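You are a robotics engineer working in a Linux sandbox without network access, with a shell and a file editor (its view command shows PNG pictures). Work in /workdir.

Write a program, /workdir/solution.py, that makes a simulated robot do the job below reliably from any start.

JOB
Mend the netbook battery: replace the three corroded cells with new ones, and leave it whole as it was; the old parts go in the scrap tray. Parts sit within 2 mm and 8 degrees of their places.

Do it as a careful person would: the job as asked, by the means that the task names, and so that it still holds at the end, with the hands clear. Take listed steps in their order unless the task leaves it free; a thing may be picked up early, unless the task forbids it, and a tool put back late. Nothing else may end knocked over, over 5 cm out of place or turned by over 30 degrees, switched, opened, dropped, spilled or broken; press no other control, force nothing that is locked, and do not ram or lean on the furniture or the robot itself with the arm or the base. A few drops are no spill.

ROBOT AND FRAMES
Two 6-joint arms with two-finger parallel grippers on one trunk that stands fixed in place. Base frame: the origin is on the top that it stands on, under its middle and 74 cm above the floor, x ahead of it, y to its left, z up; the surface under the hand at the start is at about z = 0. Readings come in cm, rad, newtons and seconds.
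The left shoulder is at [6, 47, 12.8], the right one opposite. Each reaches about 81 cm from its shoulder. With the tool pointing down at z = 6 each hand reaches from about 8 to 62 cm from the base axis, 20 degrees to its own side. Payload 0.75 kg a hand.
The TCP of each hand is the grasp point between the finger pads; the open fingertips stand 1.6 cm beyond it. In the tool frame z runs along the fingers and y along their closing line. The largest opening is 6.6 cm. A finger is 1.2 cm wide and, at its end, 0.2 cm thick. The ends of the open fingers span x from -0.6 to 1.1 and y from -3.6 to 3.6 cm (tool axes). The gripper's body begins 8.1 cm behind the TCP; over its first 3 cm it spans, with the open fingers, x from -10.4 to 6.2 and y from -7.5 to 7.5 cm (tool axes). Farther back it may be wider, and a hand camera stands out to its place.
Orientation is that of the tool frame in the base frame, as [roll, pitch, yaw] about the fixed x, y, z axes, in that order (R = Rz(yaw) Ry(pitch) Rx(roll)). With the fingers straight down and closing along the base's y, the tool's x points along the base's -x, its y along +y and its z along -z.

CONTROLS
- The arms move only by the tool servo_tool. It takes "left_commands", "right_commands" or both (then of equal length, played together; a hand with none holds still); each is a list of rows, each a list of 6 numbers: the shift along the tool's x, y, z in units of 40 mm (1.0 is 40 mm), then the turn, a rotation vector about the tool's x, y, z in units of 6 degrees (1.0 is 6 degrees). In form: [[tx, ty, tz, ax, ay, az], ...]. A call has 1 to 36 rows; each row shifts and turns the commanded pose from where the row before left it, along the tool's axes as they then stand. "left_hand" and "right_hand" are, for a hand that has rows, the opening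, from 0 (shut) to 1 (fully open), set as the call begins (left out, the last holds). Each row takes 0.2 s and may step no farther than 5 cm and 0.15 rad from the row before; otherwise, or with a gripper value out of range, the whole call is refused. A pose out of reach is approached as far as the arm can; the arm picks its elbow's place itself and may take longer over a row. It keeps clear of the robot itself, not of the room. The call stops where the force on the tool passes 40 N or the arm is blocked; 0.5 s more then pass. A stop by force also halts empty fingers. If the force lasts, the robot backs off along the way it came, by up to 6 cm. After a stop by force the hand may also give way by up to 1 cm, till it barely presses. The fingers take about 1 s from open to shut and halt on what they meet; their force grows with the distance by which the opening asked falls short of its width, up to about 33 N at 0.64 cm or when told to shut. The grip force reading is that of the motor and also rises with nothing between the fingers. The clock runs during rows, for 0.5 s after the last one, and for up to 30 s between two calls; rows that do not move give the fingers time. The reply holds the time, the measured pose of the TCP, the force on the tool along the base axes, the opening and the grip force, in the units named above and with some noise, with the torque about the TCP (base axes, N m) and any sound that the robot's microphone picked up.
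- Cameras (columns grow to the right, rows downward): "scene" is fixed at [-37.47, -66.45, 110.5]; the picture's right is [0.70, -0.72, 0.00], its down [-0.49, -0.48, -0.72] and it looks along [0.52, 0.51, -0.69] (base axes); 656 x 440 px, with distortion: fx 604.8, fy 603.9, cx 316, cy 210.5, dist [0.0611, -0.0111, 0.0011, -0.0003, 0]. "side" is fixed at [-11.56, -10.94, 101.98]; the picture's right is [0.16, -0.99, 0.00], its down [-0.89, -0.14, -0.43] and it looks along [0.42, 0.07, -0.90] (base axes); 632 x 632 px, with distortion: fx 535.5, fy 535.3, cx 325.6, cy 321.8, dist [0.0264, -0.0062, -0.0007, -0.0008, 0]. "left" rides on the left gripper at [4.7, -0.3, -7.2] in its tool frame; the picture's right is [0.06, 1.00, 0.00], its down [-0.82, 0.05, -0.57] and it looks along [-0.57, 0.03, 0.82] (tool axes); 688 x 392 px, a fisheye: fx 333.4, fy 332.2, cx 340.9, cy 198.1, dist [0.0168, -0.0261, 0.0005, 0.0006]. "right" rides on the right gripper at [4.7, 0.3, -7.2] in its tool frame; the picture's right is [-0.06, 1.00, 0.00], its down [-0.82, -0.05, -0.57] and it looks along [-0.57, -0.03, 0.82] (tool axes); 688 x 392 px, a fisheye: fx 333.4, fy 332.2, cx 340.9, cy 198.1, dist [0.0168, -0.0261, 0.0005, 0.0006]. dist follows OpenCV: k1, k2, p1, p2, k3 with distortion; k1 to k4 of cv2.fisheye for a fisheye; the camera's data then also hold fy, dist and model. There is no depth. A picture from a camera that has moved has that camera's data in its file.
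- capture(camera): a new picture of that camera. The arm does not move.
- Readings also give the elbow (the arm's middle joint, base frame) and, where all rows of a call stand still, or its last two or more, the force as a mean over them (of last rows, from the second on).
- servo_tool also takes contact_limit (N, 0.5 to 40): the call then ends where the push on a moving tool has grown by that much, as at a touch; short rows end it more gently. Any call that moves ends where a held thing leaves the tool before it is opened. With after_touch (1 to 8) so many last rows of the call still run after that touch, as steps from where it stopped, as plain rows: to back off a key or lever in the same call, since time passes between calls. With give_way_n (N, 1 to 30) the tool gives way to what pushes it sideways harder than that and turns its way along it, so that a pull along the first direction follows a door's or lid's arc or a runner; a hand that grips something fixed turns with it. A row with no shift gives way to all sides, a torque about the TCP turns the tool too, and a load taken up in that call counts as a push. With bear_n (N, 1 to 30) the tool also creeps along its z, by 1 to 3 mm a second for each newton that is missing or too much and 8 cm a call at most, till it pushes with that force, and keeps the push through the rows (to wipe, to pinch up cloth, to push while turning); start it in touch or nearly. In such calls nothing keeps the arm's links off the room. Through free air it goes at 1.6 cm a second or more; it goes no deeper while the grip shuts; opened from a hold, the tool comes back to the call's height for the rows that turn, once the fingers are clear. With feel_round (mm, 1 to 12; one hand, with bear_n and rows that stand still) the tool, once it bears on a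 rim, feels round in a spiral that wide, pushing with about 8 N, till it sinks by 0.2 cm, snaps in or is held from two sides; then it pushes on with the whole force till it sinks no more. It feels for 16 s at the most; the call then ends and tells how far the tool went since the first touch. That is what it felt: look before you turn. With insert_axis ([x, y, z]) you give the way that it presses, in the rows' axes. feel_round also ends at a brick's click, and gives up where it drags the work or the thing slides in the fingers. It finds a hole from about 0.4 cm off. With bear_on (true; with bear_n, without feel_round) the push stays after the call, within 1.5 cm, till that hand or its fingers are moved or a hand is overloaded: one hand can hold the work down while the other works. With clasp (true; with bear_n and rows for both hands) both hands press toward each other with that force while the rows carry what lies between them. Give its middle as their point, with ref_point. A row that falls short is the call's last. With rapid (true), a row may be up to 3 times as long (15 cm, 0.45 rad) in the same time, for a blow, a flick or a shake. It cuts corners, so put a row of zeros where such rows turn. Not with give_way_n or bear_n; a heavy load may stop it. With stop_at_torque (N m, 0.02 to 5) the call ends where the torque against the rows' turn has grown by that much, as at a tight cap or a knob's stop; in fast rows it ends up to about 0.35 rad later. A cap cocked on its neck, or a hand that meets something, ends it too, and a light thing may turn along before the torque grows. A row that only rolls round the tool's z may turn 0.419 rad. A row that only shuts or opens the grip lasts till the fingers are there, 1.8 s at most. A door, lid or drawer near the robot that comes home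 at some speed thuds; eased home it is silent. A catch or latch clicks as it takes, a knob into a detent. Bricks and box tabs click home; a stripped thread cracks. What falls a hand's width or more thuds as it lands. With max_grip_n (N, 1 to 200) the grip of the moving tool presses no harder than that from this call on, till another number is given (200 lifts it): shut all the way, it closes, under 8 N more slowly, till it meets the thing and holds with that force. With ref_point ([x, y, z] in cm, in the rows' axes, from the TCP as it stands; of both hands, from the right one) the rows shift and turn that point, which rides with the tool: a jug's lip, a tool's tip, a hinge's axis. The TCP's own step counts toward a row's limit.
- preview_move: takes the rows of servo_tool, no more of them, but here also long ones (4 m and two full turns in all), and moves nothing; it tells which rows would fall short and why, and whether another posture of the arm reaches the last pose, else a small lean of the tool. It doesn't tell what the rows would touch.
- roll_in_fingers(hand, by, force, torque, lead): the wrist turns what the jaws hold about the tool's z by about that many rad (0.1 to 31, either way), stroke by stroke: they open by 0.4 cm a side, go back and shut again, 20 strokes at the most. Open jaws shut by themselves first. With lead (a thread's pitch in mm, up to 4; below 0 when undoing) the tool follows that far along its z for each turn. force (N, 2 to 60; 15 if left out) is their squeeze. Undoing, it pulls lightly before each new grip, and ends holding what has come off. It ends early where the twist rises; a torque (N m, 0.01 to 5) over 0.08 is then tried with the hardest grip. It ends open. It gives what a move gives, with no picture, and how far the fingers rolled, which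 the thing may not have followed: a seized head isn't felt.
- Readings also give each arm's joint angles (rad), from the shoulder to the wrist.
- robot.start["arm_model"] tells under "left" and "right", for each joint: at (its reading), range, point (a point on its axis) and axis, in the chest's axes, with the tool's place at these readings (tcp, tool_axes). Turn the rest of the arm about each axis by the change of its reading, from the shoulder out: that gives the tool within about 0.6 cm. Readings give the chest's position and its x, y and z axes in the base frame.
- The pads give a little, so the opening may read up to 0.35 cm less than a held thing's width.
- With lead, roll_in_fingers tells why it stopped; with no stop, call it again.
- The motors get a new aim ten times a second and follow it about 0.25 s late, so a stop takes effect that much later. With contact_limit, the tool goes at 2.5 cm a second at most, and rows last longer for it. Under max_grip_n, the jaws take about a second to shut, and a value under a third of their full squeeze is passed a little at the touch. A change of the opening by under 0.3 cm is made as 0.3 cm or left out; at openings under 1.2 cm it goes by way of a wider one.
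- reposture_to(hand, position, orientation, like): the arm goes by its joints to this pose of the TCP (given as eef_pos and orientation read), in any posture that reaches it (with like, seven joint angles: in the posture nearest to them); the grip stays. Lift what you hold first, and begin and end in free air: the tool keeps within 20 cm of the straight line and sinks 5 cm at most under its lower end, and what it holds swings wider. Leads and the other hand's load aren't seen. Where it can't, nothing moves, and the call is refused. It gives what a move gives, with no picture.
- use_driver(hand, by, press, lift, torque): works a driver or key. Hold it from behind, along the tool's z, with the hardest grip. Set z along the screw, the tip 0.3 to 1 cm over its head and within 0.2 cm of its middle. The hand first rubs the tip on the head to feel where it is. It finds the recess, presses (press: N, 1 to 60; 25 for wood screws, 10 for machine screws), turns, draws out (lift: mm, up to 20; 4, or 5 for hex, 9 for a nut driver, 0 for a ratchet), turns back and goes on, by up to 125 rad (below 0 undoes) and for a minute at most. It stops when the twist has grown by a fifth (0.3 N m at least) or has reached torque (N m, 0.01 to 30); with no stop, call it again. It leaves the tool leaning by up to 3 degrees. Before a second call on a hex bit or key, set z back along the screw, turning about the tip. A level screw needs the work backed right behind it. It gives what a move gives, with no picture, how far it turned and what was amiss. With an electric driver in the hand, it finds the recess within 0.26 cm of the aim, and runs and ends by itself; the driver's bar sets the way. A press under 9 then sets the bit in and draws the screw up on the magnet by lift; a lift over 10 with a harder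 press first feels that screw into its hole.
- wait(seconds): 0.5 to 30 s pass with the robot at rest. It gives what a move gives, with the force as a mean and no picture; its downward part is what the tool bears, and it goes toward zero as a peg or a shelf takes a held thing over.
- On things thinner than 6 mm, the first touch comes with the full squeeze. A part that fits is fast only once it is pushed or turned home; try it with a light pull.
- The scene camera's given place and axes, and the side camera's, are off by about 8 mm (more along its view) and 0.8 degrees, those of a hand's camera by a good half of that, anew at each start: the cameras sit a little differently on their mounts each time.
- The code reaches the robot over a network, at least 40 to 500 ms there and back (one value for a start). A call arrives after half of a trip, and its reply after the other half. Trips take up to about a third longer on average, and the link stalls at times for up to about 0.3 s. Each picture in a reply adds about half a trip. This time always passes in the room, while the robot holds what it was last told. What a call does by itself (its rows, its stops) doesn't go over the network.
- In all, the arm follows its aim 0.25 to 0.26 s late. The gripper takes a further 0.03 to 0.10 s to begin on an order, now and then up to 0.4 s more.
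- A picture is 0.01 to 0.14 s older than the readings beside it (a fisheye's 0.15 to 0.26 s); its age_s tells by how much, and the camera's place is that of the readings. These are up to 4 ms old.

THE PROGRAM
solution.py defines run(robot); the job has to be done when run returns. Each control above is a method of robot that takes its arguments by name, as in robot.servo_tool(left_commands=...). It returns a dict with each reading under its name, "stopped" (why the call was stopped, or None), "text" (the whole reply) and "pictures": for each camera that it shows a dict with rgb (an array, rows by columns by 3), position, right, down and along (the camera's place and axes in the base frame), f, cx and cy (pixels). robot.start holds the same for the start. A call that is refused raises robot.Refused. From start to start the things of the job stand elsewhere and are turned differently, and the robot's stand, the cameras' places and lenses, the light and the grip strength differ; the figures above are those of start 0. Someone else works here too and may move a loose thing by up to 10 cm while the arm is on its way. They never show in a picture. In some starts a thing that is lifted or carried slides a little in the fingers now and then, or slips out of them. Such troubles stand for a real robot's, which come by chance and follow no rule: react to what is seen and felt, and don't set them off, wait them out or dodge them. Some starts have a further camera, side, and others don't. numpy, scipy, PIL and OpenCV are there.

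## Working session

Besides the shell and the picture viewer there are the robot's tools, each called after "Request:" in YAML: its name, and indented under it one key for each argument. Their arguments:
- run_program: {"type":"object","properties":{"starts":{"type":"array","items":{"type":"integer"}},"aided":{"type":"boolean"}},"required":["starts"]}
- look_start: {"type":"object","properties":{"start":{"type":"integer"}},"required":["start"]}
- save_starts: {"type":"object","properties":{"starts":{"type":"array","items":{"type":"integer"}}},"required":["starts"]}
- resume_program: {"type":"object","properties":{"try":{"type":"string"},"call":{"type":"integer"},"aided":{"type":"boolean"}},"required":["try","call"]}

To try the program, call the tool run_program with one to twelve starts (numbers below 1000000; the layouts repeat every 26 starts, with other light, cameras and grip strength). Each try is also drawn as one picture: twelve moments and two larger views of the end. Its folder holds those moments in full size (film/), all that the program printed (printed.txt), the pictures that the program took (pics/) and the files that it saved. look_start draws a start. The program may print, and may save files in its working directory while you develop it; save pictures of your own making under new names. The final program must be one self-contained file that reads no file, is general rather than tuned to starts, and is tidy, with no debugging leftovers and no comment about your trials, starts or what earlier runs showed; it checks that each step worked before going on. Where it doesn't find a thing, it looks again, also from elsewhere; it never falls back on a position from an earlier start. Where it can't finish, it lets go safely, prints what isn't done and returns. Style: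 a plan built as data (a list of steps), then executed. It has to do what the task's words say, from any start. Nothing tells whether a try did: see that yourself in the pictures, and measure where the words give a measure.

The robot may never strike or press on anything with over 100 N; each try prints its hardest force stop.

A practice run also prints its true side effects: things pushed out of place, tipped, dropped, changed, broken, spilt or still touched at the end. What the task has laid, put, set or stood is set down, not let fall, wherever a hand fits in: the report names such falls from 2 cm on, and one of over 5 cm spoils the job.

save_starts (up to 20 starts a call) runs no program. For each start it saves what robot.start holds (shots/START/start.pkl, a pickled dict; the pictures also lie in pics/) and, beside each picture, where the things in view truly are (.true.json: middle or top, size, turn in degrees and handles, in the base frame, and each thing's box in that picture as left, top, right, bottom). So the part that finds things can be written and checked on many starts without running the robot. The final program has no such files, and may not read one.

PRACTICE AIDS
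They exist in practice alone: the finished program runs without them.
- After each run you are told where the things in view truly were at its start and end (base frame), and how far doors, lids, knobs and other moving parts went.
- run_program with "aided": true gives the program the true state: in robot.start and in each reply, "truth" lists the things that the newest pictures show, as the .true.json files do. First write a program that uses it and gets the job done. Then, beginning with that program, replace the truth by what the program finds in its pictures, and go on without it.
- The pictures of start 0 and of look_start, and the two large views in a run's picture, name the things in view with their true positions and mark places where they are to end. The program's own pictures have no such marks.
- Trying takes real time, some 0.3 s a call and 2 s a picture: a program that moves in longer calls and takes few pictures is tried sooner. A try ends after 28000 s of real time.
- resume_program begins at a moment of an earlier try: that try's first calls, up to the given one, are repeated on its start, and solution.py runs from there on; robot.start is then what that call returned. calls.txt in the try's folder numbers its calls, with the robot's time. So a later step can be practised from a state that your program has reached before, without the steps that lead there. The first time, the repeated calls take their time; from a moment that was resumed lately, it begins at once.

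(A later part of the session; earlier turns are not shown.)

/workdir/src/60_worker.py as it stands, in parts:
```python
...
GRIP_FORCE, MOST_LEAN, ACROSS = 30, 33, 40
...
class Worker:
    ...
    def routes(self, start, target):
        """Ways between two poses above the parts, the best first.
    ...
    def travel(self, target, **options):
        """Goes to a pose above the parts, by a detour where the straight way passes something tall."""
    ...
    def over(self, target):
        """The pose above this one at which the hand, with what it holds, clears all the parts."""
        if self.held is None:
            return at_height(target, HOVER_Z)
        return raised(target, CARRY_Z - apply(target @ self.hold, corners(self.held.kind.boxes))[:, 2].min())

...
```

```bash
cd /workdir; ls src; wc -l src/*.py; diff dev/src_076/60_worker.py src/60_worker.py
```

```text
00_head.py
10_geometry.py
20_vision.py
25_hand.py
30_models.py
40_arm.py
50_table.py
60_worker.py
70_job.py
   13 src/00_head.py
   74 src/10_geometry.py
  287 src/20_vision.py
   38 src/25_hand.py
   92 src/30_models.py
  316 src/40_arm.py
  205 src/50_table.py
  473 src/60_worker.py
  402 src/70_job.py
 1900 total
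13c13
< GRIP_FORCE, MOST_LEAN = 30, 33
---
> GRIP_FORCE, MOST_LEAN, ACROSS = 30, 33, 40
67,68c67,68
<         """Whether this thing lies in, on or against the other."""
<         return box_gap(other.place, other.kind.half, self.spine).min() < self.kind.half[1] + 0.3
---
>         """Whether this thing lies in, on or close beside the other."""
>         return box_gap(other.place, other.kind.half, self.spine).min() < 1.55 * self.kind.half[1]
142a143,155
>     def routes(self, start, target):
>         """Ways between two poses above the parts, the best first.
> 
>         A long part passes the case turned across it; if it fell while in line with it, it would roll off."""
>         if self.held and self.held.kind in (LID, BOARD) and norm((start - target)[:2, 3]) > 2:
>             middles = [shift(*(T @ self.hold)[:3, 3]) for T in (start, target)]
>             for angle in (ACROSS, -ACROSS) if any(abs((inv(self.case.place) @ T)[1, 3]) < 4 for T in middles) else ():
>                 yield [M @ flat(0, 0, angle) @ inv(M) @ T for M, T in zip(middles, (start, target))] + [target]
>         yield [target]
>         z = max(apply(T, TIP)[2] for T in (start, target))
>         for hub in sorted(HUBS, key=lambda hub: norm(hub - start[:2, 3]) + norm(hub - target[:2, 3])):
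>             yield [pose(T[:3, :3], np.r_[hub, z] - T[:3, :3] @ TIP) for T in (start, target)] + [target]
> 
148,151c161,163
<         z = max(apply(T, TIP)[2] for T in (start, target))
<         best = [target]
<         room = self.route_room(best)
<         for hub in sorted(HUBS, key=lambda hub: norm(hub - start[:2, 3]) + norm(hub - target[:2, 3])):
---
>         room, best = -np.inf, [target]
>         for route in self.routes(start, target):
>             room, best = max((room, best), (self.route_room(route), route), key=lambda option: option[0])
154,155d165
<             route = [pose(T[:3, :3], np.r_[hub, z] - T[:3, :3] @ TIP) for T in (start, target)] + [target]
<             room, best = max((room, best), (self.route_room(route), route), key=lambda option: option[0])
283a294,300
>     def obstructions(self, thing, grip):
>         """How many points of the open fingers would meet other things on their way down to this grip."""
>         wider = np.sign(FINGERS_OUTSIDE) * (0, thing.kind.width / 2 - 0.7, 0)
>         points = np.r_[apply(raised(grip, 100), [TIP]), apply(grip, FINGERS_OUTSIDE + wider)]
>         frames = [(apply(inv(other.place) @ thing.place, points), other) for other in self.things if other is not thing]
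>         return sum((box_entry(P[0], P[1:], other.kind.boxes) < 1).sum() for P, other in frames)
> 
317c334,338
<         self.settle(thing.place @ raised(grip, above), opening=kind.width + (1.0 if kind is LID else 0.7))
---
>         start = thing.place @ raised(grip, above)
>         self.settle(start, opening=kind.width + (1.0 if kind is LID else 0.7))
>         if self.arm.error(start)[2] < -0.5:
>             self.arm.stops.append(start)
>             raise Trouble(f"the hand does not get down to the {kind.name}")
328c349
<         if self.arm.error(target)[2] < -0.35:
---
>         if self.arm.error(target)[2] < (-0.75 if kind is LID and not thing.inside else -0.35):
```

```bash
cd /workdir; sed -n 135,175p src/60_worker.py; echo ------; sed -n 138,162p dev/src_076/60_worker.py
```

```text
            for target in route:
                path += self.arm.body.path(path[-1], target, 3.0, 12.0)
        except Trouble:
            return -np.inf
        if min(map(self.arm.body.room, path[1:])) < 0:
            return -np.inf
        return self.clearance(*(self.arm.body.forward(q)[0] for q in path))

    def routes(self, start, target):
        """Ways between two poses above the parts, the best first.

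        A long part passes the case turned across it; if it fell while in line with it, it would roll off."""
        if self.held and self.held.kind in (LID, BOARD) and norm((start - target)[:2, 3]) > 2:
            middles = [shift(*(T @ self.hold)[:3, 3]) for T in (start, target)]
            for angle in (ACROSS, -ACROSS) if any(abs((inv(self.case.place) @ T)[1, 3]) < 4 for T in middles) else ():
                yield [M @ flat(0, 0, angle) @ inv(M) @ T for M, T in zip(middles, (start, target))] + [target]
        yield [target]
        z = max(apply(T, TIP)[2] for T in (start, target))
        for hub in sorted(HUBS, key=lambda hub: norm(hub - start[:2, 3]) + norm(hub - target[:2, 3])):
            yield [pose(T[:3, :3], np.r_[hub, z] - T[:3, :3] @ TIP) for T in (start, target)] + [target]

    def travel(self, target, **options):
        """Goes to a pose above the parts, by a detour where the straight way passes something tall."""
        self.rise(slack=0.8)
        start = self.arm.pose
        needed = min(2.0, self.clearance(start, target)) - 0.5
        room, best = -np.inf, [target]
        for route in self.routes(start, target):
            room, best = max((room, best), (self.route_room(route), route), key=lambda option: option[0])
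            if room >= needed:
                break
        self.go(*best, cm=2.2 if self.held else 3.0, **options)

    def over(self, target):
        """The pose above this one at which the hand, with what it holds, clears all the parts."""
        if self.held is None:
            return at_height(target, HOVER_Z)
        return raised(target, CARRY_Z - apply(target @ self.hold, corners(self.held.kind.boxes))[:, 2].min())

    def rise(self, extra=0.0, slack=0.0):
        """Takes the fingertips straight up; at the end of the arm's reach the hand tilts a little on the way."""
------
            return -np.inf
        if min(map(self.arm.body.room, path[1:])) < 0:
            return -np.inf
        return self.clearance(*(self.arm.body.forward(q)[0] for q in path))

    def travel(self, target, **options):
        """Goes to a pose above the parts, by a detour where the straight way passes something tall."""
        self.rise(slack=0.8)
        start = self.arm.pose
        needed = min(2.0, self.clearance(start, target)) - 0.5
        z = max(apply(T, TIP)[2] for T in (start, target))
        best = [target]
        room = self.route_room(best)
        for hub in sorted(HUBS, key=lambda hub: norm(hub - start[:2, 3]) + norm(hub - target[:2, 3])):
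            if room >= needed:
                break
            route = [pose(T[:3, :3], np.r_[hub, z] - T[:3, :3] @ TIP) for T in (start, target)] + [target]
            room, best = max((room, best), (self.route_room(route), route), key=lambda option: option[0])
        self.go(*best, cm=2.2 if self.held else 3.0, **options)

    def over(self, target):
        """The pose above this one at which the hand, with what it holds, clears all the parts."""
        if self.held is None:
            return at_height(target, HOVER_Z)
        return raised(target, CARRY_Z - apply(target @ self.hold, corners(self.held.kind.boxes))[:, 2].min())
```

```bash
cd /workdir; python3 - <<'E'
new=open('src/60_worker.py').read(); old=open('dev/src_076/60_worker.py').read()
a=new.index("    def routes(self, start, target):"); b=new.index("    def over(self, target):")
c=old.index("    def travel(self, target, **options):"); d=old.index("    def over(self, target):")
new=new[:a]+old[c:d]+new[b:]
new=new.replace("GRIP_FORCE, MOST_LEAN, ACROSS = 30, 33, 40","GRIP_FORCE, MOST_LEAN = 30, 33")
open('src/60_worker.py','w').write(new)
E
diff dev/src_076/60_worker.py src/60_worker.py; grep -n ACROSS src/*.py; cat src/60_worker.py
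```

```text
67,68c67,68
<         """Whether this thing lies in, on or against the other."""
<         return box_gap(other.place, other.kind.half, self.spine).min() < self.kind.half[1] + 0.3
---
>         """Whether this thing lies in, on or close beside the other."""
>         return box_gap(other.place, other.kind.half, self.spine).min() < 1.55 * self.kind.half[1]
283a284,290
>     def obstructions(self, thing, grip):
>         """How many points of the open fingers would meet other things on their way down to this grip."""
>         wider = np.sign(FINGERS_OUTSIDE) * (0, thing.kind.width / 2 - 0.7, 0)
>         points = np.r_[apply(raised(grip, 100), [TIP]), apply(grip, FINGERS_OUTSIDE + wider)]
>         frames = [(apply(inv(other.place) @ thing.place, points), other) for other in self.things if other is not thing]
>         return sum((box_entry(P[0], P[1:], other.kind.boxes) < 1).sum() for P, other in frames)
> 
317c324,328
<         self.settle(thing.place @ raised(grip, above), opening=kind.width + (1.0 if kind is LID else 0.7))
---
>         start = thing.place @ raised(grip, above)
>         self.settle(start, opening=kind.width + (1.0 if kind is LID else 0.7))
>         if self.arm.error(start)[2] < -0.5:
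>             self.arm.stops.append(start)
>             raise Trouble(f"the hand does not get down to the {kind.name}")
328c339
<         if self.arm.error(target)[2] < -0.35:
---
>         if self.arm.error(target)[2] < (-0.75 if kind is LID and not thing.inside else -0.35):
# ---------------------------------------------------------------- handling things

CARRY_Z, HOVER_Z = 4.0, 6.0  # heights of a carried thing's underside and of empty fingertips on the way
HAND = np.array([(x, side * y, z) for x, y, z in ((-10.4, 2.5, -8), (-10.4, 2.5, -12), (6.2, 2.5, -7), (3, 7, -8),
                                                  (-3, 7, -8), (0, 4, -22), (-4, 0, -22), (4, 0, -22))
                 for side in (-1, 1)])
HUBS = [(22, 22), (26, 32), (18, 14), (32, 14), (32, 26), (28, 42), (22, 6)]
SWEEP = [grasp((26, y, 23), 90, lean) for y, lean in ((30, 0), (40, 0), (20, 0), (14, 10), (9, 22), (4, 35), (2, 45))]
NEAR = spread((0.5, 0.5, 0.12), (0.4, 0.3, 4))  # how well a thing's pose is known once it has been found
ASKEW = spread((0.5, 0.5, 0.4), (4, 6, 4))  # the same for a thing that lies on another
JUST_SEEN = spread((0.04, 0.2, 0.08), (0.3, 0.3, 1.5))
HELD = spread((0.6, 0.08, 0.4), (0.7, 8, 1.5))  # how far a thing may sit from where the fingers took it
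GRIP_FORCE, MOST_LEAN = 30, 33
CLICKS = ("click", "snap")
CELL_OPENING = 2.05  # fingers that open wider beside a cell wedge between the case's walls


def at_height(T, z):
    """The tool pose with its fingertips at this height."""
    return raised(T, z - apply(T, TIP)[2])


def tilted(T, axis, degrees):
    """The tool pose turned about its fingertips."""
    return T @ shift(*TIP) @ pose(turn(axis, degrees)) @ shift(*-TIP)


def corners(boxes):
    return np.array([(x, y, z) for b in boxes for x in b[:, 0] for y in b[:, 1] for z in b[:, 2]])


def misplacement(place, goal):
    """How far a thing is from its goal: in cm along it, across it and above it, and its slope in degrees."""
    T = inv(goal) @ place
    return np.r_[np.abs(T[:2, 3]), T[2, 3], abs(slope_of(T))]


class Thing:
    """A part and where it is; it goes along with the case or the tray while it lies in one."""

    def __init__(self, kind, place, inside=None):
        self.kind = kind
        self.put(place, inside)

    def put(self, place, inside):
        self.inside, self.offset = inside, inv(inside.place) @ place if inside else place

    def seen_at(self, place, askew, inside):
        """Notes a measured pose: it is level unless the thing lies askew, and a cell's roll does not count."""
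        if not askew:
            place = levelled(place)
        self.put(unrolled(place) if self.kind.boxes is CELL_BOXES else place, inside)

    @property
    def place(self):
        return self.inside.place @ self.offset if self.inside else self.offset

    @property
    def height(self):
        return self.place[2, 3] - self.kind.rest_z

    @property
    def spine(self):
        return apply(self.place, self.kind.spine)

    def touches(self, other):
        """Whether this thing lies in, on or close beside the other."""
        return box_gap(other.place, other.kind.half, self.spine).min() < 1.55 * self.kind.half[1]


class Worker:
    """Finds, takes, carries and sets down things with the left hand."""

    def __init__(self, robot):
        readings, self.sounds = dict(robot.start), []
        self.arm, self.helper = (Arm(robot, readings, self.sounds, side) for side in ("left", "right"))
        self.arm.other, self.helper.other = self.helper, self.arm
        self.table = Table()
        self.things, self.case, self.poles = [], None, ()
        self.held, self.hold = None, None  # the thing in the fingers and its pose in the tool frame
        self.hold_seen, self.lost = False, None

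    def has_heard(self, *words):
        """Whether one of these sounds has come since a thing was last gripped."""
        return any(word in sound for word in words for sound in self.sounds)

    def lose(self, thing):
        """Notes that a thing is not where it should be and has to be looked for."""
        thing.put(levelled(raised(thing.place, -thing.height)), None)
        self.lost = thing

    def check_hold(self):
        thing = self.held
        if thing and self.arm.opening < thing.kind.width - 0.5:
            thing.put(self.arm.pose @ self.hold, None)
            self.lose(thing)
            self.held = None
            raise Trouble(f"the {thing.kind.name} slipped out of the fingers")

    # ------------------------------------------------------------ moving

    def clearance(self, *poses):
        """How far the hand stays from tall things at these poses."""
        points = HAND if self.held is None else np.r_[HAND, apply(self.hold, corners(self.held.kind.boxes))]
        return min(map_values(self.table.from_tall, apply(T, points)).min() for T in poses)

    def roominess(self, *poses):
        """The clearance at these poses as far as it matters; none where they are out of reach."""
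        return min(self.clearance(*poses), 2.5) if self.arm.reaches(*poses, margin=0.15) else -np.inf

    def awkwardness(self, *poses):
        """A cost for too little room at these poses, and for the stops that the arm has met near the first."""
        stops = sum(apart(stop, poses[0]) < 7 and norm(to_twist(inv(stop) @ poses[0])[3:]) < 0.2
                    for stop in self.arm.stops)
        return 3 * stops - 2 * min(self.clearance(*poses), 2.5)

    def go(self, *targets, **options):
        """Moves through the targets; where the arm is stopped, it backs off."""
        start = self.arm.pose
        if not self.arm.move(*targets, **options):
            self.check_hold()
            here = self.arm.pose
            back = to_twist(inv(here) @ start)
            self.arm.play([here @ from_twist(back * min(1.0, 4 / norm(back[:3])))])
            raise Trouble("the arm was stopped on its way")

    def settle(self, target, **options):
        if not self.arm.settle(target, **options):
            self.check_hold()
            raise Trouble("the arm was stopped")

    def route_room(self, route):
        path = [self.arm.q]
        try:
            for target in route:
                path += self.arm.body.path(path[-1], target, 3.0, 12.0)
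        except Trouble:
            return -np.inf
        if min(map(self.arm.body.room, path[1:])) < 0:
            return -np.inf
        return self.clearance(*(self.arm.body.forward(q)[0] for q in path))

    def travel(self, target, **options):
        """Goes to a pose above the parts, by a detour where the straight way passes something tall."""
        self.rise(slack=0.8)
        start = self.arm.pose
        needed = min(2.0, self.clearance(start, target)) - 0.5
        z = max(apply(T, TIP)[2] for T in (start, target))
        best = [target]
        room = self.route_room(best)
        for hub in sorted(HUBS, key=lambda hub: norm(hub - start[:2, 3]) + norm(hub - target[:2, 3])):
            if room >= needed:
                break
            route = [pose(T[:3, :3], np.r_[hub, z] - T[:3, :3] @ TIP) for T in (start, target)] + [target]
            room, best = max((room, best), (self.route_room(route), route), key=lambda option: option[0])
        self.go(*best, cm=2.2 if self.held else 3.0, **options)

    def over(self, target):
        """The pose above this one at which the hand, with what it holds, clears all the parts."""
        if self.held is None:
            return at_height(target, HOVER_Z)
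        return raised(target, CARRY_Z - apply(target @ self.hold, corners(self.held.kind.boxes))[:, 2].min())

    def rise(self, extra=0.0, slack=0.0):
        """Takes the fingertips straight up; at the end of the arm's reach the hand tilts a little on the way."""
        target = raised(self.over(self.arm.pose), extra)
        if target[2, 3] > self.arm.pose[2, 3] + slack:
            options = (tilted(target, axis, angle) for angle in (0, 4, 8, 16) for axis in (X, -X, Y, -Y, Z, -Z))
            self.go(next((T for T in options if self.arm.reaches(T, margin=0.02)), target), cm=0.8)

    # ------------------------------------------------------------ looking

    def model(self, thing):
        if thing.kind is LID and thing.touches(self.case):
            return lid_label  # the lid's dark outline would merge with the case's
        if thing.kind is not CASE:
            return thing.kind.model
        contents = [b + part.offset[:3, 3] for part in self.things if part.inside is thing for b in part.kind.boxes]
        return case_model(contents, self.poles)

    def look(self):
        """A new picture; a held thing is measured in it and then blanked out."""
        view = self.arm.look()
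        if apart(self.helper.pose, view.tool) < 12:
            view = view.without(inv(view.T) @ self.helper.pose, SHUT_FINGERS)
        if self.held is None:
            return view
        kind = self.held.kind
        self.check_hold()
        prior = inv(self.arm.mount) @ self.hold
        start = search_pose(view, prior, kind.model, {0: (1.2, 0.1), 2: (0.7, 0.1), 4: (0.25, 0.025)})
        fit = fit_pose(view, prior, kind.model, HELD, start)
        self.hold_seen = sound(fit, 0.3)
        if self.hold_seen:
            self.hold = self.arm.mount @ fit.T
        self.held.put(view.tool @ self.hold, None)
        return view.without(inv(self.arm.mount) @ self.hold, kind.boxes)

    def refit(self, thing, view, just_seen=False):
        """Measures a thing anew; tells whether the picture shows it about where it was.

        Of a thing just seen, the sides will do."""
        askew = thing.kind.width and thing.height > 0.25
        if just_seen:
            fit = fit_near(view, self.model(thing), thing.place, JUST_SEEN, (0, 0.4, 0, 2))
        elif askew:
            fit = fit_near(view, self.model(thing), thing.place, ASKEW)
        else:
            fit = fit_near(view, self.model(thing), levelled(raised(thing.place, -thing.height)), NEAR)
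        found = sound(fit, 0.3, 10) if just_seen else sound(fit)
        if found:
            thing.seen_at(fit.place, askew, thing.inside)
        return found

    def unclaimed(self, fit, thing, view):
        """Whether most of a fit keeps clear, in this picture, of the other things that have the same shape."""
        eye = view.T[:3, 3]
        others = [other.spine for other in self.things if other is not thing and other.kind.boxes is thing.kind.boxes]
        rays, spine = unit(np.reshape(others, (-1, 3)) - eye), apply(fit.place, thing.kind.spine) - eye
        return np.median(norm(np.cross(spine[:, None], rays), axis=-1).min(1, initial=np.inf)) > 0.8

    def recognise(self, thing, view):
        """Looks for a thing all over this picture; tells whether it is there."""
        for rough in (False, True) if thing.kind.width else (False,):
            fits = sightings(view, thing.kind, self.model(thing), rough)
            fits = [fit for fit in fits if self.unclaimed(fit, thing, view)]
            if fits:
                fit = min(fits, key=lambda fit: apart(fit.place, thing.place))
                thing.seen_at((fit if thing.kind.period == 360 else face(fit, thing.place)).place, rough, None)
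                return True
        return False

    def vantage(self, target):
        """This pose, or where there is no room for it, one that looks at the same spot more from the side."""
        tip = apply(target, TIP)
        spot = shift(*tip[:2])
        for angle in (0, 12, 24, 36):
            for axis in (X, -X, Y, -Y):
                T = at_height(spot @ pose(turn(axis, angle)) @ inv(spot) @ target, tip[2])
                if self.arm.reaches(T, margin=0.12) and self.clearance(T) > 1.0:
                    return T
        return target if self.arm.reaches(target, margin=0.02) else self.lookout(target)

    def lookout(self, place, back=6, z=18):
        """A pose from which the camera looks down on this place from well above."""
        for nearer in (0, 8, 16):
            for lean in (0, 15, -15, 30, 45):
                target = grasp((place[0, 3] - nearer, place[1, 3] + 0.42 * lean - back, z), 90, lean)
                if self.roominess(target) > 1.5:
                    return target
        return SWEEP[0]

    def find(self, thing):
        """Looks for a thing from above its last place, and then all over the table."""
        stations = [(2, 9)] * (thing is self.lost and thing.kind is not LID) + [(6, 18), (13, 18), (-1, 18)]
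        asides = (-10, 10) if self.held else (0,)  # a held thing covers the middle of the picture
        for target in [self.lookout(shift(x) @ thing.place, *station) for station in stations for x in asides] + SWEEP:
            if self.held is None or self.clearance(target) > 1.5:
                self.travel(target, opening=None if self.held else FULL_OPENING)
                if self.recognise(thing, self.look()):
                    return
        raise Trouble(f"the {thing.kind.name} is not to be found")

    def watch(self, thing, viewpoint, opening=FULL_OPENING):
        """Measures a thing from a viewpoint given in its own frame, following it if it has moved; returns the view."""
        for _ in range(5):
            before = thing.place
            if self.held:
                self.travel(before @ viewpoint)
            else:
                self.travel(self.vantage(before @ viewpoint), opening=opening)
            view = self.look()
            if not self.refit(thing, view):
                self.find(thing)
            elif apart(thing.place, before) < 0.6:
                return view
        raise Trouble(f"the {thing.kind.name} cannot be measured")

    def watch_from_above(self, thing):
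        return self.watch(thing, inv(thing.place) @ self.lookout(thing.place))

    # ------------------------------------------------------------ taking

    def obstructions(self, thing, grip):
        """How many points of the open fingers would meet other things on their way down to this grip."""
        wider = np.sign(FINGERS_OUTSIDE) * (0, thing.kind.width / 2 - 0.7, 0)
        points = np.r_[apply(raised(grip, 100), [TIP]), apply(grip, FINGERS_OUTSIDE + wider)]
        frames = [(apply(inv(other.place) @ thing.place, points), other) for other in self.things if other is not thing]
        return sum((box_entry(P[0], P[1:], other.kind.boxes) < 1).sum() for P, other in frames)

    def make_room(self, thing, grip):
        """Nudges aside a loose neighbour that leaves no room for a finger; tells whether there was one."""
        half, across = thing.kind.half[1], thing.place[:3, 1]
        loose = [other for other in self.things if not other.inside and other.kind in (LID, TRAY, NEW_CELL, OLD_CELL)]
        for along, other, side in product((0, -1.2, 1.2), loose, (across, -across)):
            top = at_height(thing.place @ shift(along) @ grip, thing.place[2, 3] + thing.kind.top)
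            tip = apply(top, TIP)
            gap, nearer = box_gap(other.place, other.kind.half, [tip, tip + 0.5 * side])
            needed = half + 1.15 + 2.5 * max(-top[:3, 2] @ side, 0)
            if nearer + 0.3 < gap < needed - 0.3 * abs(along):
                start = shift(*min(gap - 0.45, half + 0.3) * side) @ top
                low = at_height(top, min(tip[2], other.place[2, 3] + other.kind.top) - 0.35)
                self.settle(raised(start, 1.2), opening=0)
                self.go(raised(start, 0.35), shift(*(needed + 0.7) * side) @ low, cm=0.25, free=False)
                other.put(shift(*(needed + 0.7 - gap) * side) @ other.place, None)
                self.watch_from_above(other)
                return True
        return False

    def draw_aside(self, cell):
        """Draws a cell that lies between the open fingers to the side where the table has more room."""
        room, across = self.table.room_for(cell, self.things), cell.place[:3, 1]
        side = max((across, -across), key=lambda side: map_values(room, cell.place[:3, 3] + 2.2 * side))
        start = raised(self.arm.pose, 0.25)
        self.go(raised(start, 0.5), cm=0.25, free=False)
        self.settle(start)
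        self.go(shift(*1.4 * side) @ start, cm=0.25, free=False)
        cell.put(shift(*side) @ cell.place, None)

    def close_on(self, thing, grip, measured):
        """Sinks from above to a grip given in the thing's frame; measured is the thing that the camera goes by."""
        kind = thing.kind
        above = kind.top - kind.pinch + 0.5
        start = thing.place @ raised(grip, above)
        self.settle(start, opening=kind.width + (1.0 if kind is LID else 0.7))
        if self.arm.error(start)[2] < -0.5:
            self.arm.stops.append(start)
            raise Trouble(f"the hand does not get down to the {kind.name}")
        if not self.refit(measured, self.look(), just_seen=True):
            raise Trouble(f"the {measured.kind.name} is not where it was")
        target = thing.place @ grip
        self.settle(thing.place @ raised(grip, above - 0.2))
        if kind.boxes is CELL_BOXES and thing.touches(self.case):
            self.go(at_height(target, max(apply(target, TIP)[2] + 0.5, self.case.height + 1.22)), cm=0.6, free=False)
            self.arm.grip(CELL_OPENING)
        self.go(target, cm=0.6, free=False)
        if self.arm.error(target)[2] < -0.25:
            self.arm.push(-2.5 * Z, 3)
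        if self.arm.error(target)[2] < (-0.75 if kind is LID and not thing.inside else -0.35):
            self.arm.stops.append(target)
            if kind.boxes is CELL_BOXES and not thing.inside and apply(self.arm.pose, TIP)[2] < 1.5:
                self.draw_aside(thing)
            raise Trouble(f"the fingers do not get down beside the {kind.name}")
        self.sounds.clear()
        if abs(self.arm.grip(0, max_grip_n=GRIP_FORCE) - (kind.width - 0.12)) > 0.25:
            raise Trouble(f"the fingers missed the {kind.name}")

    def have(self, thing):
        """Notes that the fingers hold this thing, which they have squared and centred."""
        T = inv(self.arm.pose) @ thing.place
        x = unit(T[:3, 0] * (1, 0, 1))
        y = Y * np.sign(T[1, 1])
        self.held, self.hold = thing, pose(np.c_[x, y, np.cross(x, y)], T[:3, 3] * (1, 0, 1))
        thing.put(thing.place, None)
        if thing.kind is LID:
            self.case.kind = CASE

    def lift(self):
        """Lifts the held thing. A cell that is wedged in the case and brings it along is first pressed down flat."""
        thing, case, start = self.held, self.case, self.arm.pose
        case_on_thing = inv(thing.place) @ case.place
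        may_stick = (thing.kind.boxes is CELL_BOXES and thing.height > 0.5
                     and box_gap(case.place, (8.0, 0.0), thing.place[:3, 3]) < 0.7)
        for force in (15, 25, 0):
            self.rise()
            view = self.look()
            fit = may_stick and fit_near(view, self.model(case), thing.place @ case_on_thing, ASKEW)
            if not (fit and fit.share > 0.8 and fit.count > 20 and apply(fit.place, CASE.spine)[:, 2].min() > 0.8):
                return
            self.go(start, cm=0.4, free=False)
            self.arm.push(-force * Z, 6)
        self.lose(self.let_go(None))
        raise Trouble(f"the {thing.kind.name} sticks in the case")

    def take(self, thing, choose_grip):
        """Picks a thing up; choose_grip gives the tool's pose in its frame once it is known where it lies."""
        measured = self.case if thing.inside is self.case else thing
        for _ in range(4):
            before, grip = thing.place, choose_grip()
            viewpoint = inv(measured.place) @ self.over(before @ grip)
            self.watch(measured, viewpoint, thing.kind.width + 3)
            if apart(thing.place, before) < 1.0 and not self.make_room(thing, grip):
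                break
        self.close_on(thing, grip, measured)
        self.have(thing)
        self.lift()

    # ------------------------------------------------------------ setting down

    def tool_for(self, goal):
        """The tool's pose that has the held thing at this goal, but leans no more than the hand has room for."""
        T = goal @ inv(self.hold)
        lean = slope_of(T)
        return tilted(T, Y, np.clip(lean, -MOST_LEAN, MOST_LEAN) - lean)

    def lower(self, goal, tolerance, short=-0.1):
        """Lets the held thing down till it is that short of its goal; tells whether it got there, or else lifts it."""
        self.go(raised(self.tool_for(goal), short), cm=0.3, free=False)
        self.look()
        if self.has_heard(*CLICKS) or (misplacement(self.held.place, raised(goal, max(short, 0))) < tolerance).all():
            return True
        self.rise()
        return False

    def let_go(self, inside):
        """Opens the fingers a little and lifts them off."""
        thing, self.held = self.held, None
        thing.put(levelled(self.arm.pose @ self.hold), inside)
        if thing.kind is LID and inside:
            self.case.kind = PACK
        self.arm.grip(CELL_OPENING if thing.kind is NEW_CELL else thing.kind.width + 0.55, rows=3)
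        self.rise()
        return thing

    def park(self):
        """Sets the held thing down on a bare part of the table."""
        thing = self.held
        for _ in range(4):
            for goal in self.table.free_places(thing, self.things):
                target = self.tool_for(goal)
                if self.arm.reaches(target, self.over(target), margin=0.25) and self.clearance(target) > 2.5:
                    break
            else:
                break
            self.travel(self.over(target))
            self.look()
            self.go(raised(self.tool_for(goal), 0.8), cm=1.0)
            if self.lower(goal, (1.0, 1.0, 0.3, 1.0 + 15 / thing.kind.half[0])):
                self.let_go(None)
                return self.refit(thing, self.look())
            self.table.bare &= box_gap(goal, thing.kind.half, self.table.points) > 0
        raise Trouble(f"there is no room for the {thing.kind.name}")

    def seat(self, seat, entry, tolerance):
        """Puts the held thing in its seat in the case, whose guides begin entry above the seat."""
        thing, case = self.held, self.case
        for _ in range(3):
            if not np.allclose(self.tool_for(seat), seat @ inv(self.hold)):
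                raise Trouble(f"the {thing.kind.name} has swung round in the fingers")
            # The held thing hides its seat, so the case is first measured from beside its end.
            hand = inv(case.place) @ self.over(case.place @ seat @ inv(self.hold))
            end = seat[0, 3] if thing.kind is NEW_CELL else 9.0 * np.sign(hand[0, 0])
            side = 4.2 if thing.kind is NEW_CELL else 3.9 + thing.kind.half[1]
            asides = [shift(end - apply(hand, TIP)[0], y, 1.0) @ hand for y in (-side, side)]
            self.watch(case, max(asides, key=lambda T: self.roominess(case.place @ T)))
            self.travel(case.place @ hand)
            above = max(entry + 0.6, thing.kind.rest_z + 3.0 - seat[2, 3] if thing.kind is LID else 0)
            self.settle(raised(case.place @ seat @ inv(self.hold), above))
            view = self.look()
            if not self.hold_seen:
                raise Trouble(f"the {thing.kind.name} cannot be measured in the fingers")
            if thing.kind is not LID and not self.refit(case, view, just_seen=True):
                raise Trouble("the case is not where it was")
            target = raised(case.place @ seat @ inv(self.hold), entry)
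            self.settle(raised(target, 0.4))
            if not (self.arm.line_up(raised(target, -0.1), self.hold[:3, 3]) and self.arm.sink(target[2, 3] - 0.4)):
                self.check_hold()
                raise Trouble("the arm was stopped")
            short = max(0.05, 0.8 - apply(seat @ inv(self.hold), TIP)[2])
            if self.lower(case.place @ seat, tolerance, short):
                return self.let_go(case)
        raise Trouble(f"the {thing.kind.name} does not go into its seat")
```

```bash
cd /workdir; cat src/70_job.py
```

```text
# ---------------------------------------------------------------- the job

HELPER_REST = grasp((28, -34, 22))
# Viewpoints in the battery's frame, whose x points towards the right arm.
CALIBRATION = [grasp((6, 0, 14), 180, 20), grasp((0, -4, 14), 90, 5), grasp((-8, 0, 7)), grasp((9, 0, 6), 180)]
END_VIEW = grasp((9.5, 0, 9), 180)
EAR = np.array([11.95, 0.0, 0.85])
EAR_PRESSES = [grasp(EAR, yaw, lean, spin)
               for lean in (44, 39) for yaw in (0, 8, -8, 16, -16, -24) for spin in (90, -90)]
HELPER_VIEWS = [grasp((12, 0, 14), -35, 45, -35), grasp((12, 0, 13), 8, 48, -45), grasp((13, 0, 12), 0, 50, 55)]
HANDS_APART = 64  # degrees between the two hands as the lid is pulled


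def seat_view(x):
    return grasp((x - 0.5, 0, 7), 180, 20)


def cell_seat(index, pole=1):
    return flat(SEAT_X[index], 0, 90 - 90 * pole, SEAT_Z)


class Job(Worker):
    """The steps of the repair. Each may be begun anew after trouble, and checks its result."""

    # ------------------------------------------------------------ getting ready

    def clear_helper(self):
        helper = self.helper
        if apply(helper.pose, TIP)[2] < 8:
            helper.move(raised(helper.pose, 1.5), cm=0.4, rest=0, free=False)
            helper.move(helper.pose @ shift(z=-8), rest=0)
        helper.unstretch()
        above = at_height(helper.pose, 18)
        route = [above, HELPER_REST] if helper.reaches(above) else [HELPER_REST]
        if apart(helper.pose, HELPER_REST) > 3 and not helper.move(*route):
            raise Trouble("the right hand does not get out of the way")

    def calibrate(self, arm, views, place, known):
        """Finds an arm's errors from its pictures of the battery; returns the battery's place."""
        pairs = [(view, face(fit, place)) for view in views for fit in sightings(view, PACK, rough=True)[:1]]
        before = arm.body
        for first in range(len(pairs) - 2):
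            found, misfit = arm.calibrate(pairs[first:], place if known else flat(*pairs[-1][1].place[:2, 3],
                                          yaw_of(pairs[-1][1].place)), known)
            if misfit < 2.0:
                return found
        arm.body = before
        raise Trouble("the pictures of the battery do not agree")

    def survey(self):
        """Maps the table, calibrates the left arm on the battery, and finds the tray and the new cells."""
        arm = self.arm
        self.clear_helper()
        views = []
        for target in SWEEP:
            self.go(target, opening=FULL_OPENING)
            views.append(self.look())
        arm.fit_camera(views)
        self.table = Table(views)
        fits = [fit for view in views for fit in sightings(view, PACK, rough=True)]
        if not fits:
            raise Trouble("the battery is not to be found")
        best = face(max(fits, key=lambda fit: fit.count), flat(0, 0, -90)).place
        self.case = Thing(PACK, flat(*best[:2, 3], yaw_of(best)))
        close = []
        for viewpoint in CALIBRATION:
            self.travel(self.vantage(self.case.place @ viewpoint))
            close.append(self.look())
        self.case.put(self.calibrate(arm, views + close, self.case.place, False), None)
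        for view in views:
            arm.place(view)
        self.table = Table(views)
        self.lid, self.board = (Thing(kind, self.case.place @ seat, self.case)
                                for kind, seat in ((LID, LID_SEAT), (BOARD, BOARD_SEAT)))
        self.old = [Thing(OLD_CELL, self.case.place @ cell_seat(i), self.case) for i in range(3)]
        self.things = [self.case, self.lid, self.board] + self.old
        self.tray, = self.collect(TRAY, 1, views)
        self.new = self.collect(NEW_CELL, 3, views)

    def collect(self, kind, count, views):
        """So many things of a kind, from these pictures or else from new ones."""
        found = []
        for fit in sorted((fit for view in views for fit in sightings(view, kind)),
                          key=lambda fit: -fit.share * fit.in_view / (0.1 + fit.sd[:2].max())):
            if len(found) < count and all(apart(fit.place, thing.place) > 1.6 for thing in found):
                found.append(Thing(kind, levelled(fit.place)))
        self.things += found
        while len(found) < count:
            found.append(Thing(kind, raised(self.case.place, kind.rest_z)))
            self.find(found[-1])
            self.things.append(found[-1])
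        return found

    # ------------------------------------------------------------ opening

    def hold_case_down(self):
        """Calibrates the right arm on the battery, then presses its shut fingers on the case's ear."""
        helper, case = self.helper, self.case

        def merit(target):
            room = min(helper.body.room(helper.body.solve(raised(case.place @ target, z))) for z in (0, 6))
            return 12 * min(room, 0.25) + min(self.clearance(case.place @ target), 2.0)

        press = max(EAR_PRESSES, key=merit)
        views = []
        for viewpoint in HELPER_VIEWS + [raised(press, 6)]:
            if helper.reaches(case.place @ viewpoint):
                if not helper.move(case.place @ viewpoint, opening=FULL_OPENING):
                    raise Trouble("the right hand does not get to the battery")
                views.append(helper.look())
        if not views:
            raise Trouble("the battery is out of the right hand's reach")
        helper.fit_camera(views)
        press = self.calibrate(helper, views, case.place, True) @ press
        if not (helper.move(raised(press, 4), opening=0) and helper.settle(raised(press, 0.5))
                and helper.move(raised(press, 0.05), cm=0.2, free=False) and helper.push(-14 * Z, 4)):
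            raise Trouble("the right hand does not get to the case's ear")
        if not -0.8 < helper.error(press)[2] < 0.35:
            raise Trouble("the right fingers missed the case's ear")

    def pull_lid(self):
        """Pulls harder and harder till the lid pops or comes away, and holds the case down to match."""
        arm, helper = self.arm, self.helper
        start, ear_z = arm.pose, helper.pose[2, 3]
        for _ in range(12):
            pulling = arm.push(3.5 * Z)
            if pulling and not self.has_heard("pop") and helper.reading("contact_force")[2] < 24:
                pulling = helper.push(-3 * Z)
            came_away = arm.pose[2, 3] > start[2, 3] + 1.1 and abs(helper.pose[2, 3] - ear_z) < 0.3
            if self.has_heard("pop") or came_away:
                return
            if not pulling:
                break
        self.go(start, cm=0.3, free=False)
        raise Trouble("the lid does not come off")

    def take_lid_off(self):
        case, lid = self.case, self.lid
        if lid.inside is case:
            self.watch(case, END_VIEW)
            self.travel(self.vantage(case.place @ grasp((-10, 0, 8), 180, 10)))
            self.hold_case_down()
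            lean = max(20, HANDS_APART - np.degrees(np.arccos(-self.helper.pose[2, 2])))
            grip = grasp((10.0, 0, LID.pinch), 180, lean)
            self.watch(case, at_height(grip, 6.5))
            self.close_on(lid, grip, case)
            start = self.arm.pose
            self.pull_lid()
            lid.put(self.arm.pose @ inv(start) @ lid.place, None)
            self.have(lid)
            self.go(raised(start, 1.2), self.over(start), cm=0.4, free=False)
            self.clear_helper()
            self.look()
            self.park()
        elif lid.touches(case) or lid.height > 0.25:
            self.move_lid_aside()

    def move_lid_aside(self):
        """Takes a lid that has fallen on or beside something by its freest part, and lays it on the bare table."""
        self.take(self.lid, lambda: self.long_grip(self.lid, LID_SEAT, 3.0, 6.5, 9.8))
        self.park()

    def lift_board_out(self):
        if self.board.touches(self.case):
            self.watch(self.case, END_VIEW)
            self.take(self.board, lambda: grasp((0, 0, BOARD.pinch), 180))
            self.park()

    # ------------------------------------------------------------ the cells

    def tray_place(self):
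        """Where the held cell can be set down lowest in the tray, and with the most room left for the others."""
        others = [cell.offset for cell in self.old if cell.inside is self.tray]
        body = [(x, y, z) for x in np.linspace(-3.25, 3.25, 7) for y, z in ((-0.9, 0), (0, -0.9), (0.9, 0))]
        points = np.r_[apply(inv(self.hold), FINGERS_OUTSIDE), body]
        centres = np.array([(x, y, TRAY_FLOOR + CELL_RADIUS) for x in np.arange(-3, 3.1, 0.5)
                            for y in np.arange(-3.5, 3.6, 0.5)])
        options = []
        for yaw in range(0, 360, 10):
            for roll in (0, -15, 15, -30, 30, -45, 45):
                R = turn(Z, yaw) @ turn(X, roll)
                P = centres[:, None] + points @ R.T
                ground = np.where((np.abs(P[..., :2]) < (4.4, 5.4)).all(-1), TRAY_FLOOR, 2.6)
                for other in others:
                    ground = np.maximum(ground, 2.2 * (box_gap(other, OLD_CELL.half, P) < 0.35))
                lift = np.maximum((ground - P[..., 2]).max(1), 0)
                cost = 10 * lift + 0.02 * abs(roll) + 0.03 * abs(wrap(yaw, 90)) + 0.5 * abs(R[1, 0])
                cost += 0.2 * np.abs(centres @ R[:, 0]) - 0.2 * np.abs(centres @ turn(Z, yaw)[:, 1])
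                options += [(cost[i], R, centres[i] + lift[i] * Z) for i in np.argsort(cost)[:40]]
        for _, R, centre in sorted(options, key=lambda option: option[0]):
            goal = self.tray.place @ pose(R, centre)
            target = goal @ inv(self.hold)
            above = at_height(target, HOVER_Z)
            if (norm(apply(above, WRIST) - self.arm.body.shoulder) < WRIST_REACH and self.clearance(target) > 0.5
                    and self.arm.reaches(target, above, margin=0.05)):
                return goal
        raise Trouble("the scrap tray is out of reach")

    def unseen_in_tray(self):
        """Looks into the tray; tells how many more cells should lie in it than cover its red floor."""
        tray, view = self.tray, self.watch_from_above(self.tray)
        floor = grid_points(box(4.8, 5.8, 0)[:, :2], TRAY_FLOOR + CELL_RADIUS)
        uv = view.project(apply(inv(view.T) @ tray.place, floor))
        r, g, b = np.moveaxis(view.sample(uv), -1, 0)
        covered = broad(((g - b > 0.15 * r) | (g > 0.8 * r)) & view.sees(uv), 0.8).sum() * GRID ** 2
        return sum(cell.inside is tray for cell in self.old) - covered / CELL_AREA

    def scrap(self, index):
        cell, tray = self.old[index], self.tray
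        if cell.inside is tray:
            return
        if cell.inside is self.case:
            self.watch(self.case, END_VIEW)
        self.take(cell, lambda: self.cell_grip(cell, None, (20, 0) if cell.inside else (20, 0, 28, -28)))
        self.rise(extra=0.8)  # the way to the tray leads over the case's dividers
        for most_above in (0.6, 0.6, 1.9):
            self.travel(raised(self.over(self.tray_place() @ inv(self.hold)), 0.5))
            view = self.look()
            if not (self.refit(tray, view) or self.refit(tray, view, just_seen=True)):
                self.find(tray)
            goal = self.tray_place()
            self.travel(self.over(goal @ inv(self.hold)))
            self.settle(raised(goal @ inv(self.hold), 2.2), within=0.25)
            if self.lower(goal, (1.0, 1.0, most_above, 12)):
                break
        else:
            raise Trouble("the corroded cell does not get down into the tray")
        self.let_go(tray)
        if self.unseen_in_tray() > 0.75:
            self.lose(cell)
            raise Trouble("the corroded cell does not lie in the tray")

    def read_poles(self):
        """Reads from the marks on the case's floor which way round each cell belongs."""
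        poles = []
        for x in SEAT_X:
            view = self.watch(self.case, seat_view(x))
            marks = [apply(inv(view.T) @ self.case.place @ shift(x + side * MARK_X, 0, FLOOR_Z),
                           patch(0.2, 0.1) @ (X, Y)) for side in (1, -1)]
            red = [np.mean(view.sample(view.project(mark)) @ (1, -1, 0)) for mark in marks]
            if max(red) < 25 or min(red) > max(red) / 2:
                raise Trouble("the pole marks cannot be read")
            poles.append(1 if red[0] > red[1] else -1)
        self.poles = poles

    def cell_grip(self, cell, seat, leans):
        """The grip on a cell that leaves the hand the most room, there and at its seat."""
        options = []
        for yaw in (0, 180):
            for rank, lean in enumerate(leans):
                for side_lean in (0,) if cell.inside else (0, -15, 15):
                    grip = grasp((0, 0, cell.kind.pinch), yaw, lean)
                    targets = [cell.place @ pose(turn(X, side_lean)) @ grip]
                    targets += [] if seat is None else [self.case.place @ seat @ grip]
                    if self.arm.reaches(*targets, *map(self.over, targets), margin=0.15):
                        cost = 0.5 * rank + 0.06 * abs(side_lean) + self.awkwardness(*targets)
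                        options.append((cost + 0.3 * targets[-1][1, 0], inv(cell.place) @ targets[0]))
        if not options:
            raise Trouble(f"a {cell.kind.name} is out of reach")
        return min(options, key=lambda option: option[0])[1]

    def check_seated(self, thing, seat, tolerance):
        """Looks whether a thing that was let go lies in its seat."""
        thing.put(self.case.place @ seat, self.case)
        view = self.watch(self.case, seat_view(seat[0, 3]))
        fit = fit_near(view, thing.kind.model, thing.place, spread(0.5, (1, 6, 4)), (0.8, 0.5, 0.7, 4))
        if not (sound(fit) and (misplacement(fit.place, thing.place) < tolerance).all()):
            self.lose(thing)
            raise Trouble(f"the {thing.kind.name} does not lie in its seat")

    def fit_cell(self, index):
        seat, tolerance = cell_seat(index, self.poles[index]), (0.4, 0.3, 0.3, 6)
        goal = self.case.place @ seat
        cell = min((cell for cell in self.new if cell.inside is None), key=lambda cell: apart(cell.place, goal))
        self.watch(self.case, END_VIEW)
        self.take(cell, lambda: self.cell_grip(cell, seat, (0, 20, -15, 28, -28)))
        self.seat(seat, 2.5, tolerance)
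        self.check_seated(cell, seat, tolerance)

    # ------------------------------------------------------------ closing

    def long_grip(self, thing, seat, *distances):
        """A grip on the board or the lid, at one of these distances from its middle towards the camera."""
        options = []
        for x, end, lean in product(distances, (1, -1), (0, 20)):
            grip = grasp((end * x, 0, thing.kind.pinch), 90 + 90 * end, lean)
            targets = [thing.place @ grip, self.case.place @ seat @ grip]
            if self.arm.reaches(*targets, *map(self.over, targets), margin=0.15):
                cost = 0.02 * lean + 0.1 * x - end + 3 * self.obstructions(thing, grip)
                options.append((cost + self.awkwardness(*targets), grip))
        if not options:
            raise Trouble(f"the {thing.kind.name} is out of reach")
        return min(options, key=lambda option: option[0])[1]

    def put_board_back(self):
        tolerance = (0.3, 0.25, 0.25, 2)
        self.watch(self.case, END_VIEW)
        self.take(self.board, lambda: self.long_grip(self.board, BOARD_SEAT, 0.0))
        self.seat(BOARD_SEAT, 0.7, tolerance)
        self.check_seated(self.board, BOARD_SEAT, tolerance)

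    def put_lid_on(self):
        lid = self.lid
        if self.obstructions(lid, self.long_grip(lid, LID_SEAT, 3.0)):
            self.move_lid_aside()
        if not lid.touches(self.case):
            self.watch(self.case, END_VIEW)
        self.take(lid, lambda: self.long_grip(lid, LID_SEAT, 3.0))
        self.seat(LID_SEAT, 0.9, (0.3, 0.25, 0.5, 2))

    def press_lid(self):
        """Presses harder and harder till the lid clicks, which it may have done as it was put on."""
        arm, case = self.arm, self.case
        self.watch(case, END_VIEW)
        for x in (0.0, 7.0, -7.0):
            top = case.place @ grasp((x, 0, 3.45), 180)
            self.travel(raised(top, 1.5), opening=0)
            self.settle(raised(top, 0.6))
            self.go(top, cm=0.2, free=False)
            for _ in range(11):
                if not arm.push(-4 * Z) or self.has_heard(*CLICKS):
                    break
            self.go(raised(top, 1.0), cm=0.3, free=False)
            if self.has_heard(*CLICKS):
                return
        raise Trouble("the lid does not click")

    def inspect(self):
        """Looks whether the battery is whole and the corroded cells still lie in the tray."""
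        self.watch(self.case, END_VIEW)
        if self.unseen_in_tray() > 0.75:
            raise Trouble("the tray does not show three cells")

    def withdraw(self):
        self.rise()
        self.travel(SWEEP[0], opening=FULL_OPENING)

    # ------------------------------------------------------------ after trouble

    def free_hands(self):
        """Gets both hands empty and clear of the parts."""
        arm = self.arm
        self.check_hold()
        if self.held is None and arm.reading("grip_force") > 5:
            arm.grip(arm.opening + 0.37, rows=3)
        self.rise()
        self.clear_helper()
        if self.held:
            self.park()

    def recover(self):
        """Frees the hands and finds what has got lost."""
        self.free_hands()
        if self.lost:
            if self.lost.kind is OLD_CELL and self.unseen_in_tray() < -0.5:
                self.lost.put(self.lost.place, self.tray)
            else:
                self.find(self.lost)
            self.lost = None

    def give_up(self):
        self.free_hands()
        self.withdraw()


PLAN = [
    ("look over the table", Job.survey),
    ("take the lid off", Job.take_lid_off),
    ("lift the board out", Job.lift_board_out),
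    *[(f"put corroded cell {i + 1} in the scrap tray", Job.scrap, i) for i in range(3)],
    ("read the pole marks", Job.read_poles),
    *[(f"lay new cell {i + 1} in, red end to plus", Job.fit_cell, i) for i in range(3)],
    ("put the board back", Job.put_board_back),
    ("put the lid on", Job.put_lid_on),
    ("press the lid till it clicks", Job.press_lid),
    ("look the work over", Job.inspect),
    ("take the hands away", Job.withdraw),
]
ATTEMPTS = 6


def attempt(job, title, action, *arguments):
    """Does one step, anew after trouble; tells whether it worked."""
    for tried in range(ATTEMPTS):
        try:
            if tried:
                job.recover()
            action(job, *arguments)
            return True
        except (Trouble, ValueError) as trouble:
            print(f"{title}: {trouble}")
    return False


def run(robot):
    job = Job(robot)
    for done, step in enumerate(PLAN):
        if not attempt(job, *step):
            attempt(job, "let go", Job.give_up)
            print("Not done:", "; ".join(title for title, *_ in PLAN[done:]))
            return
    print("The battery is mended.")
```

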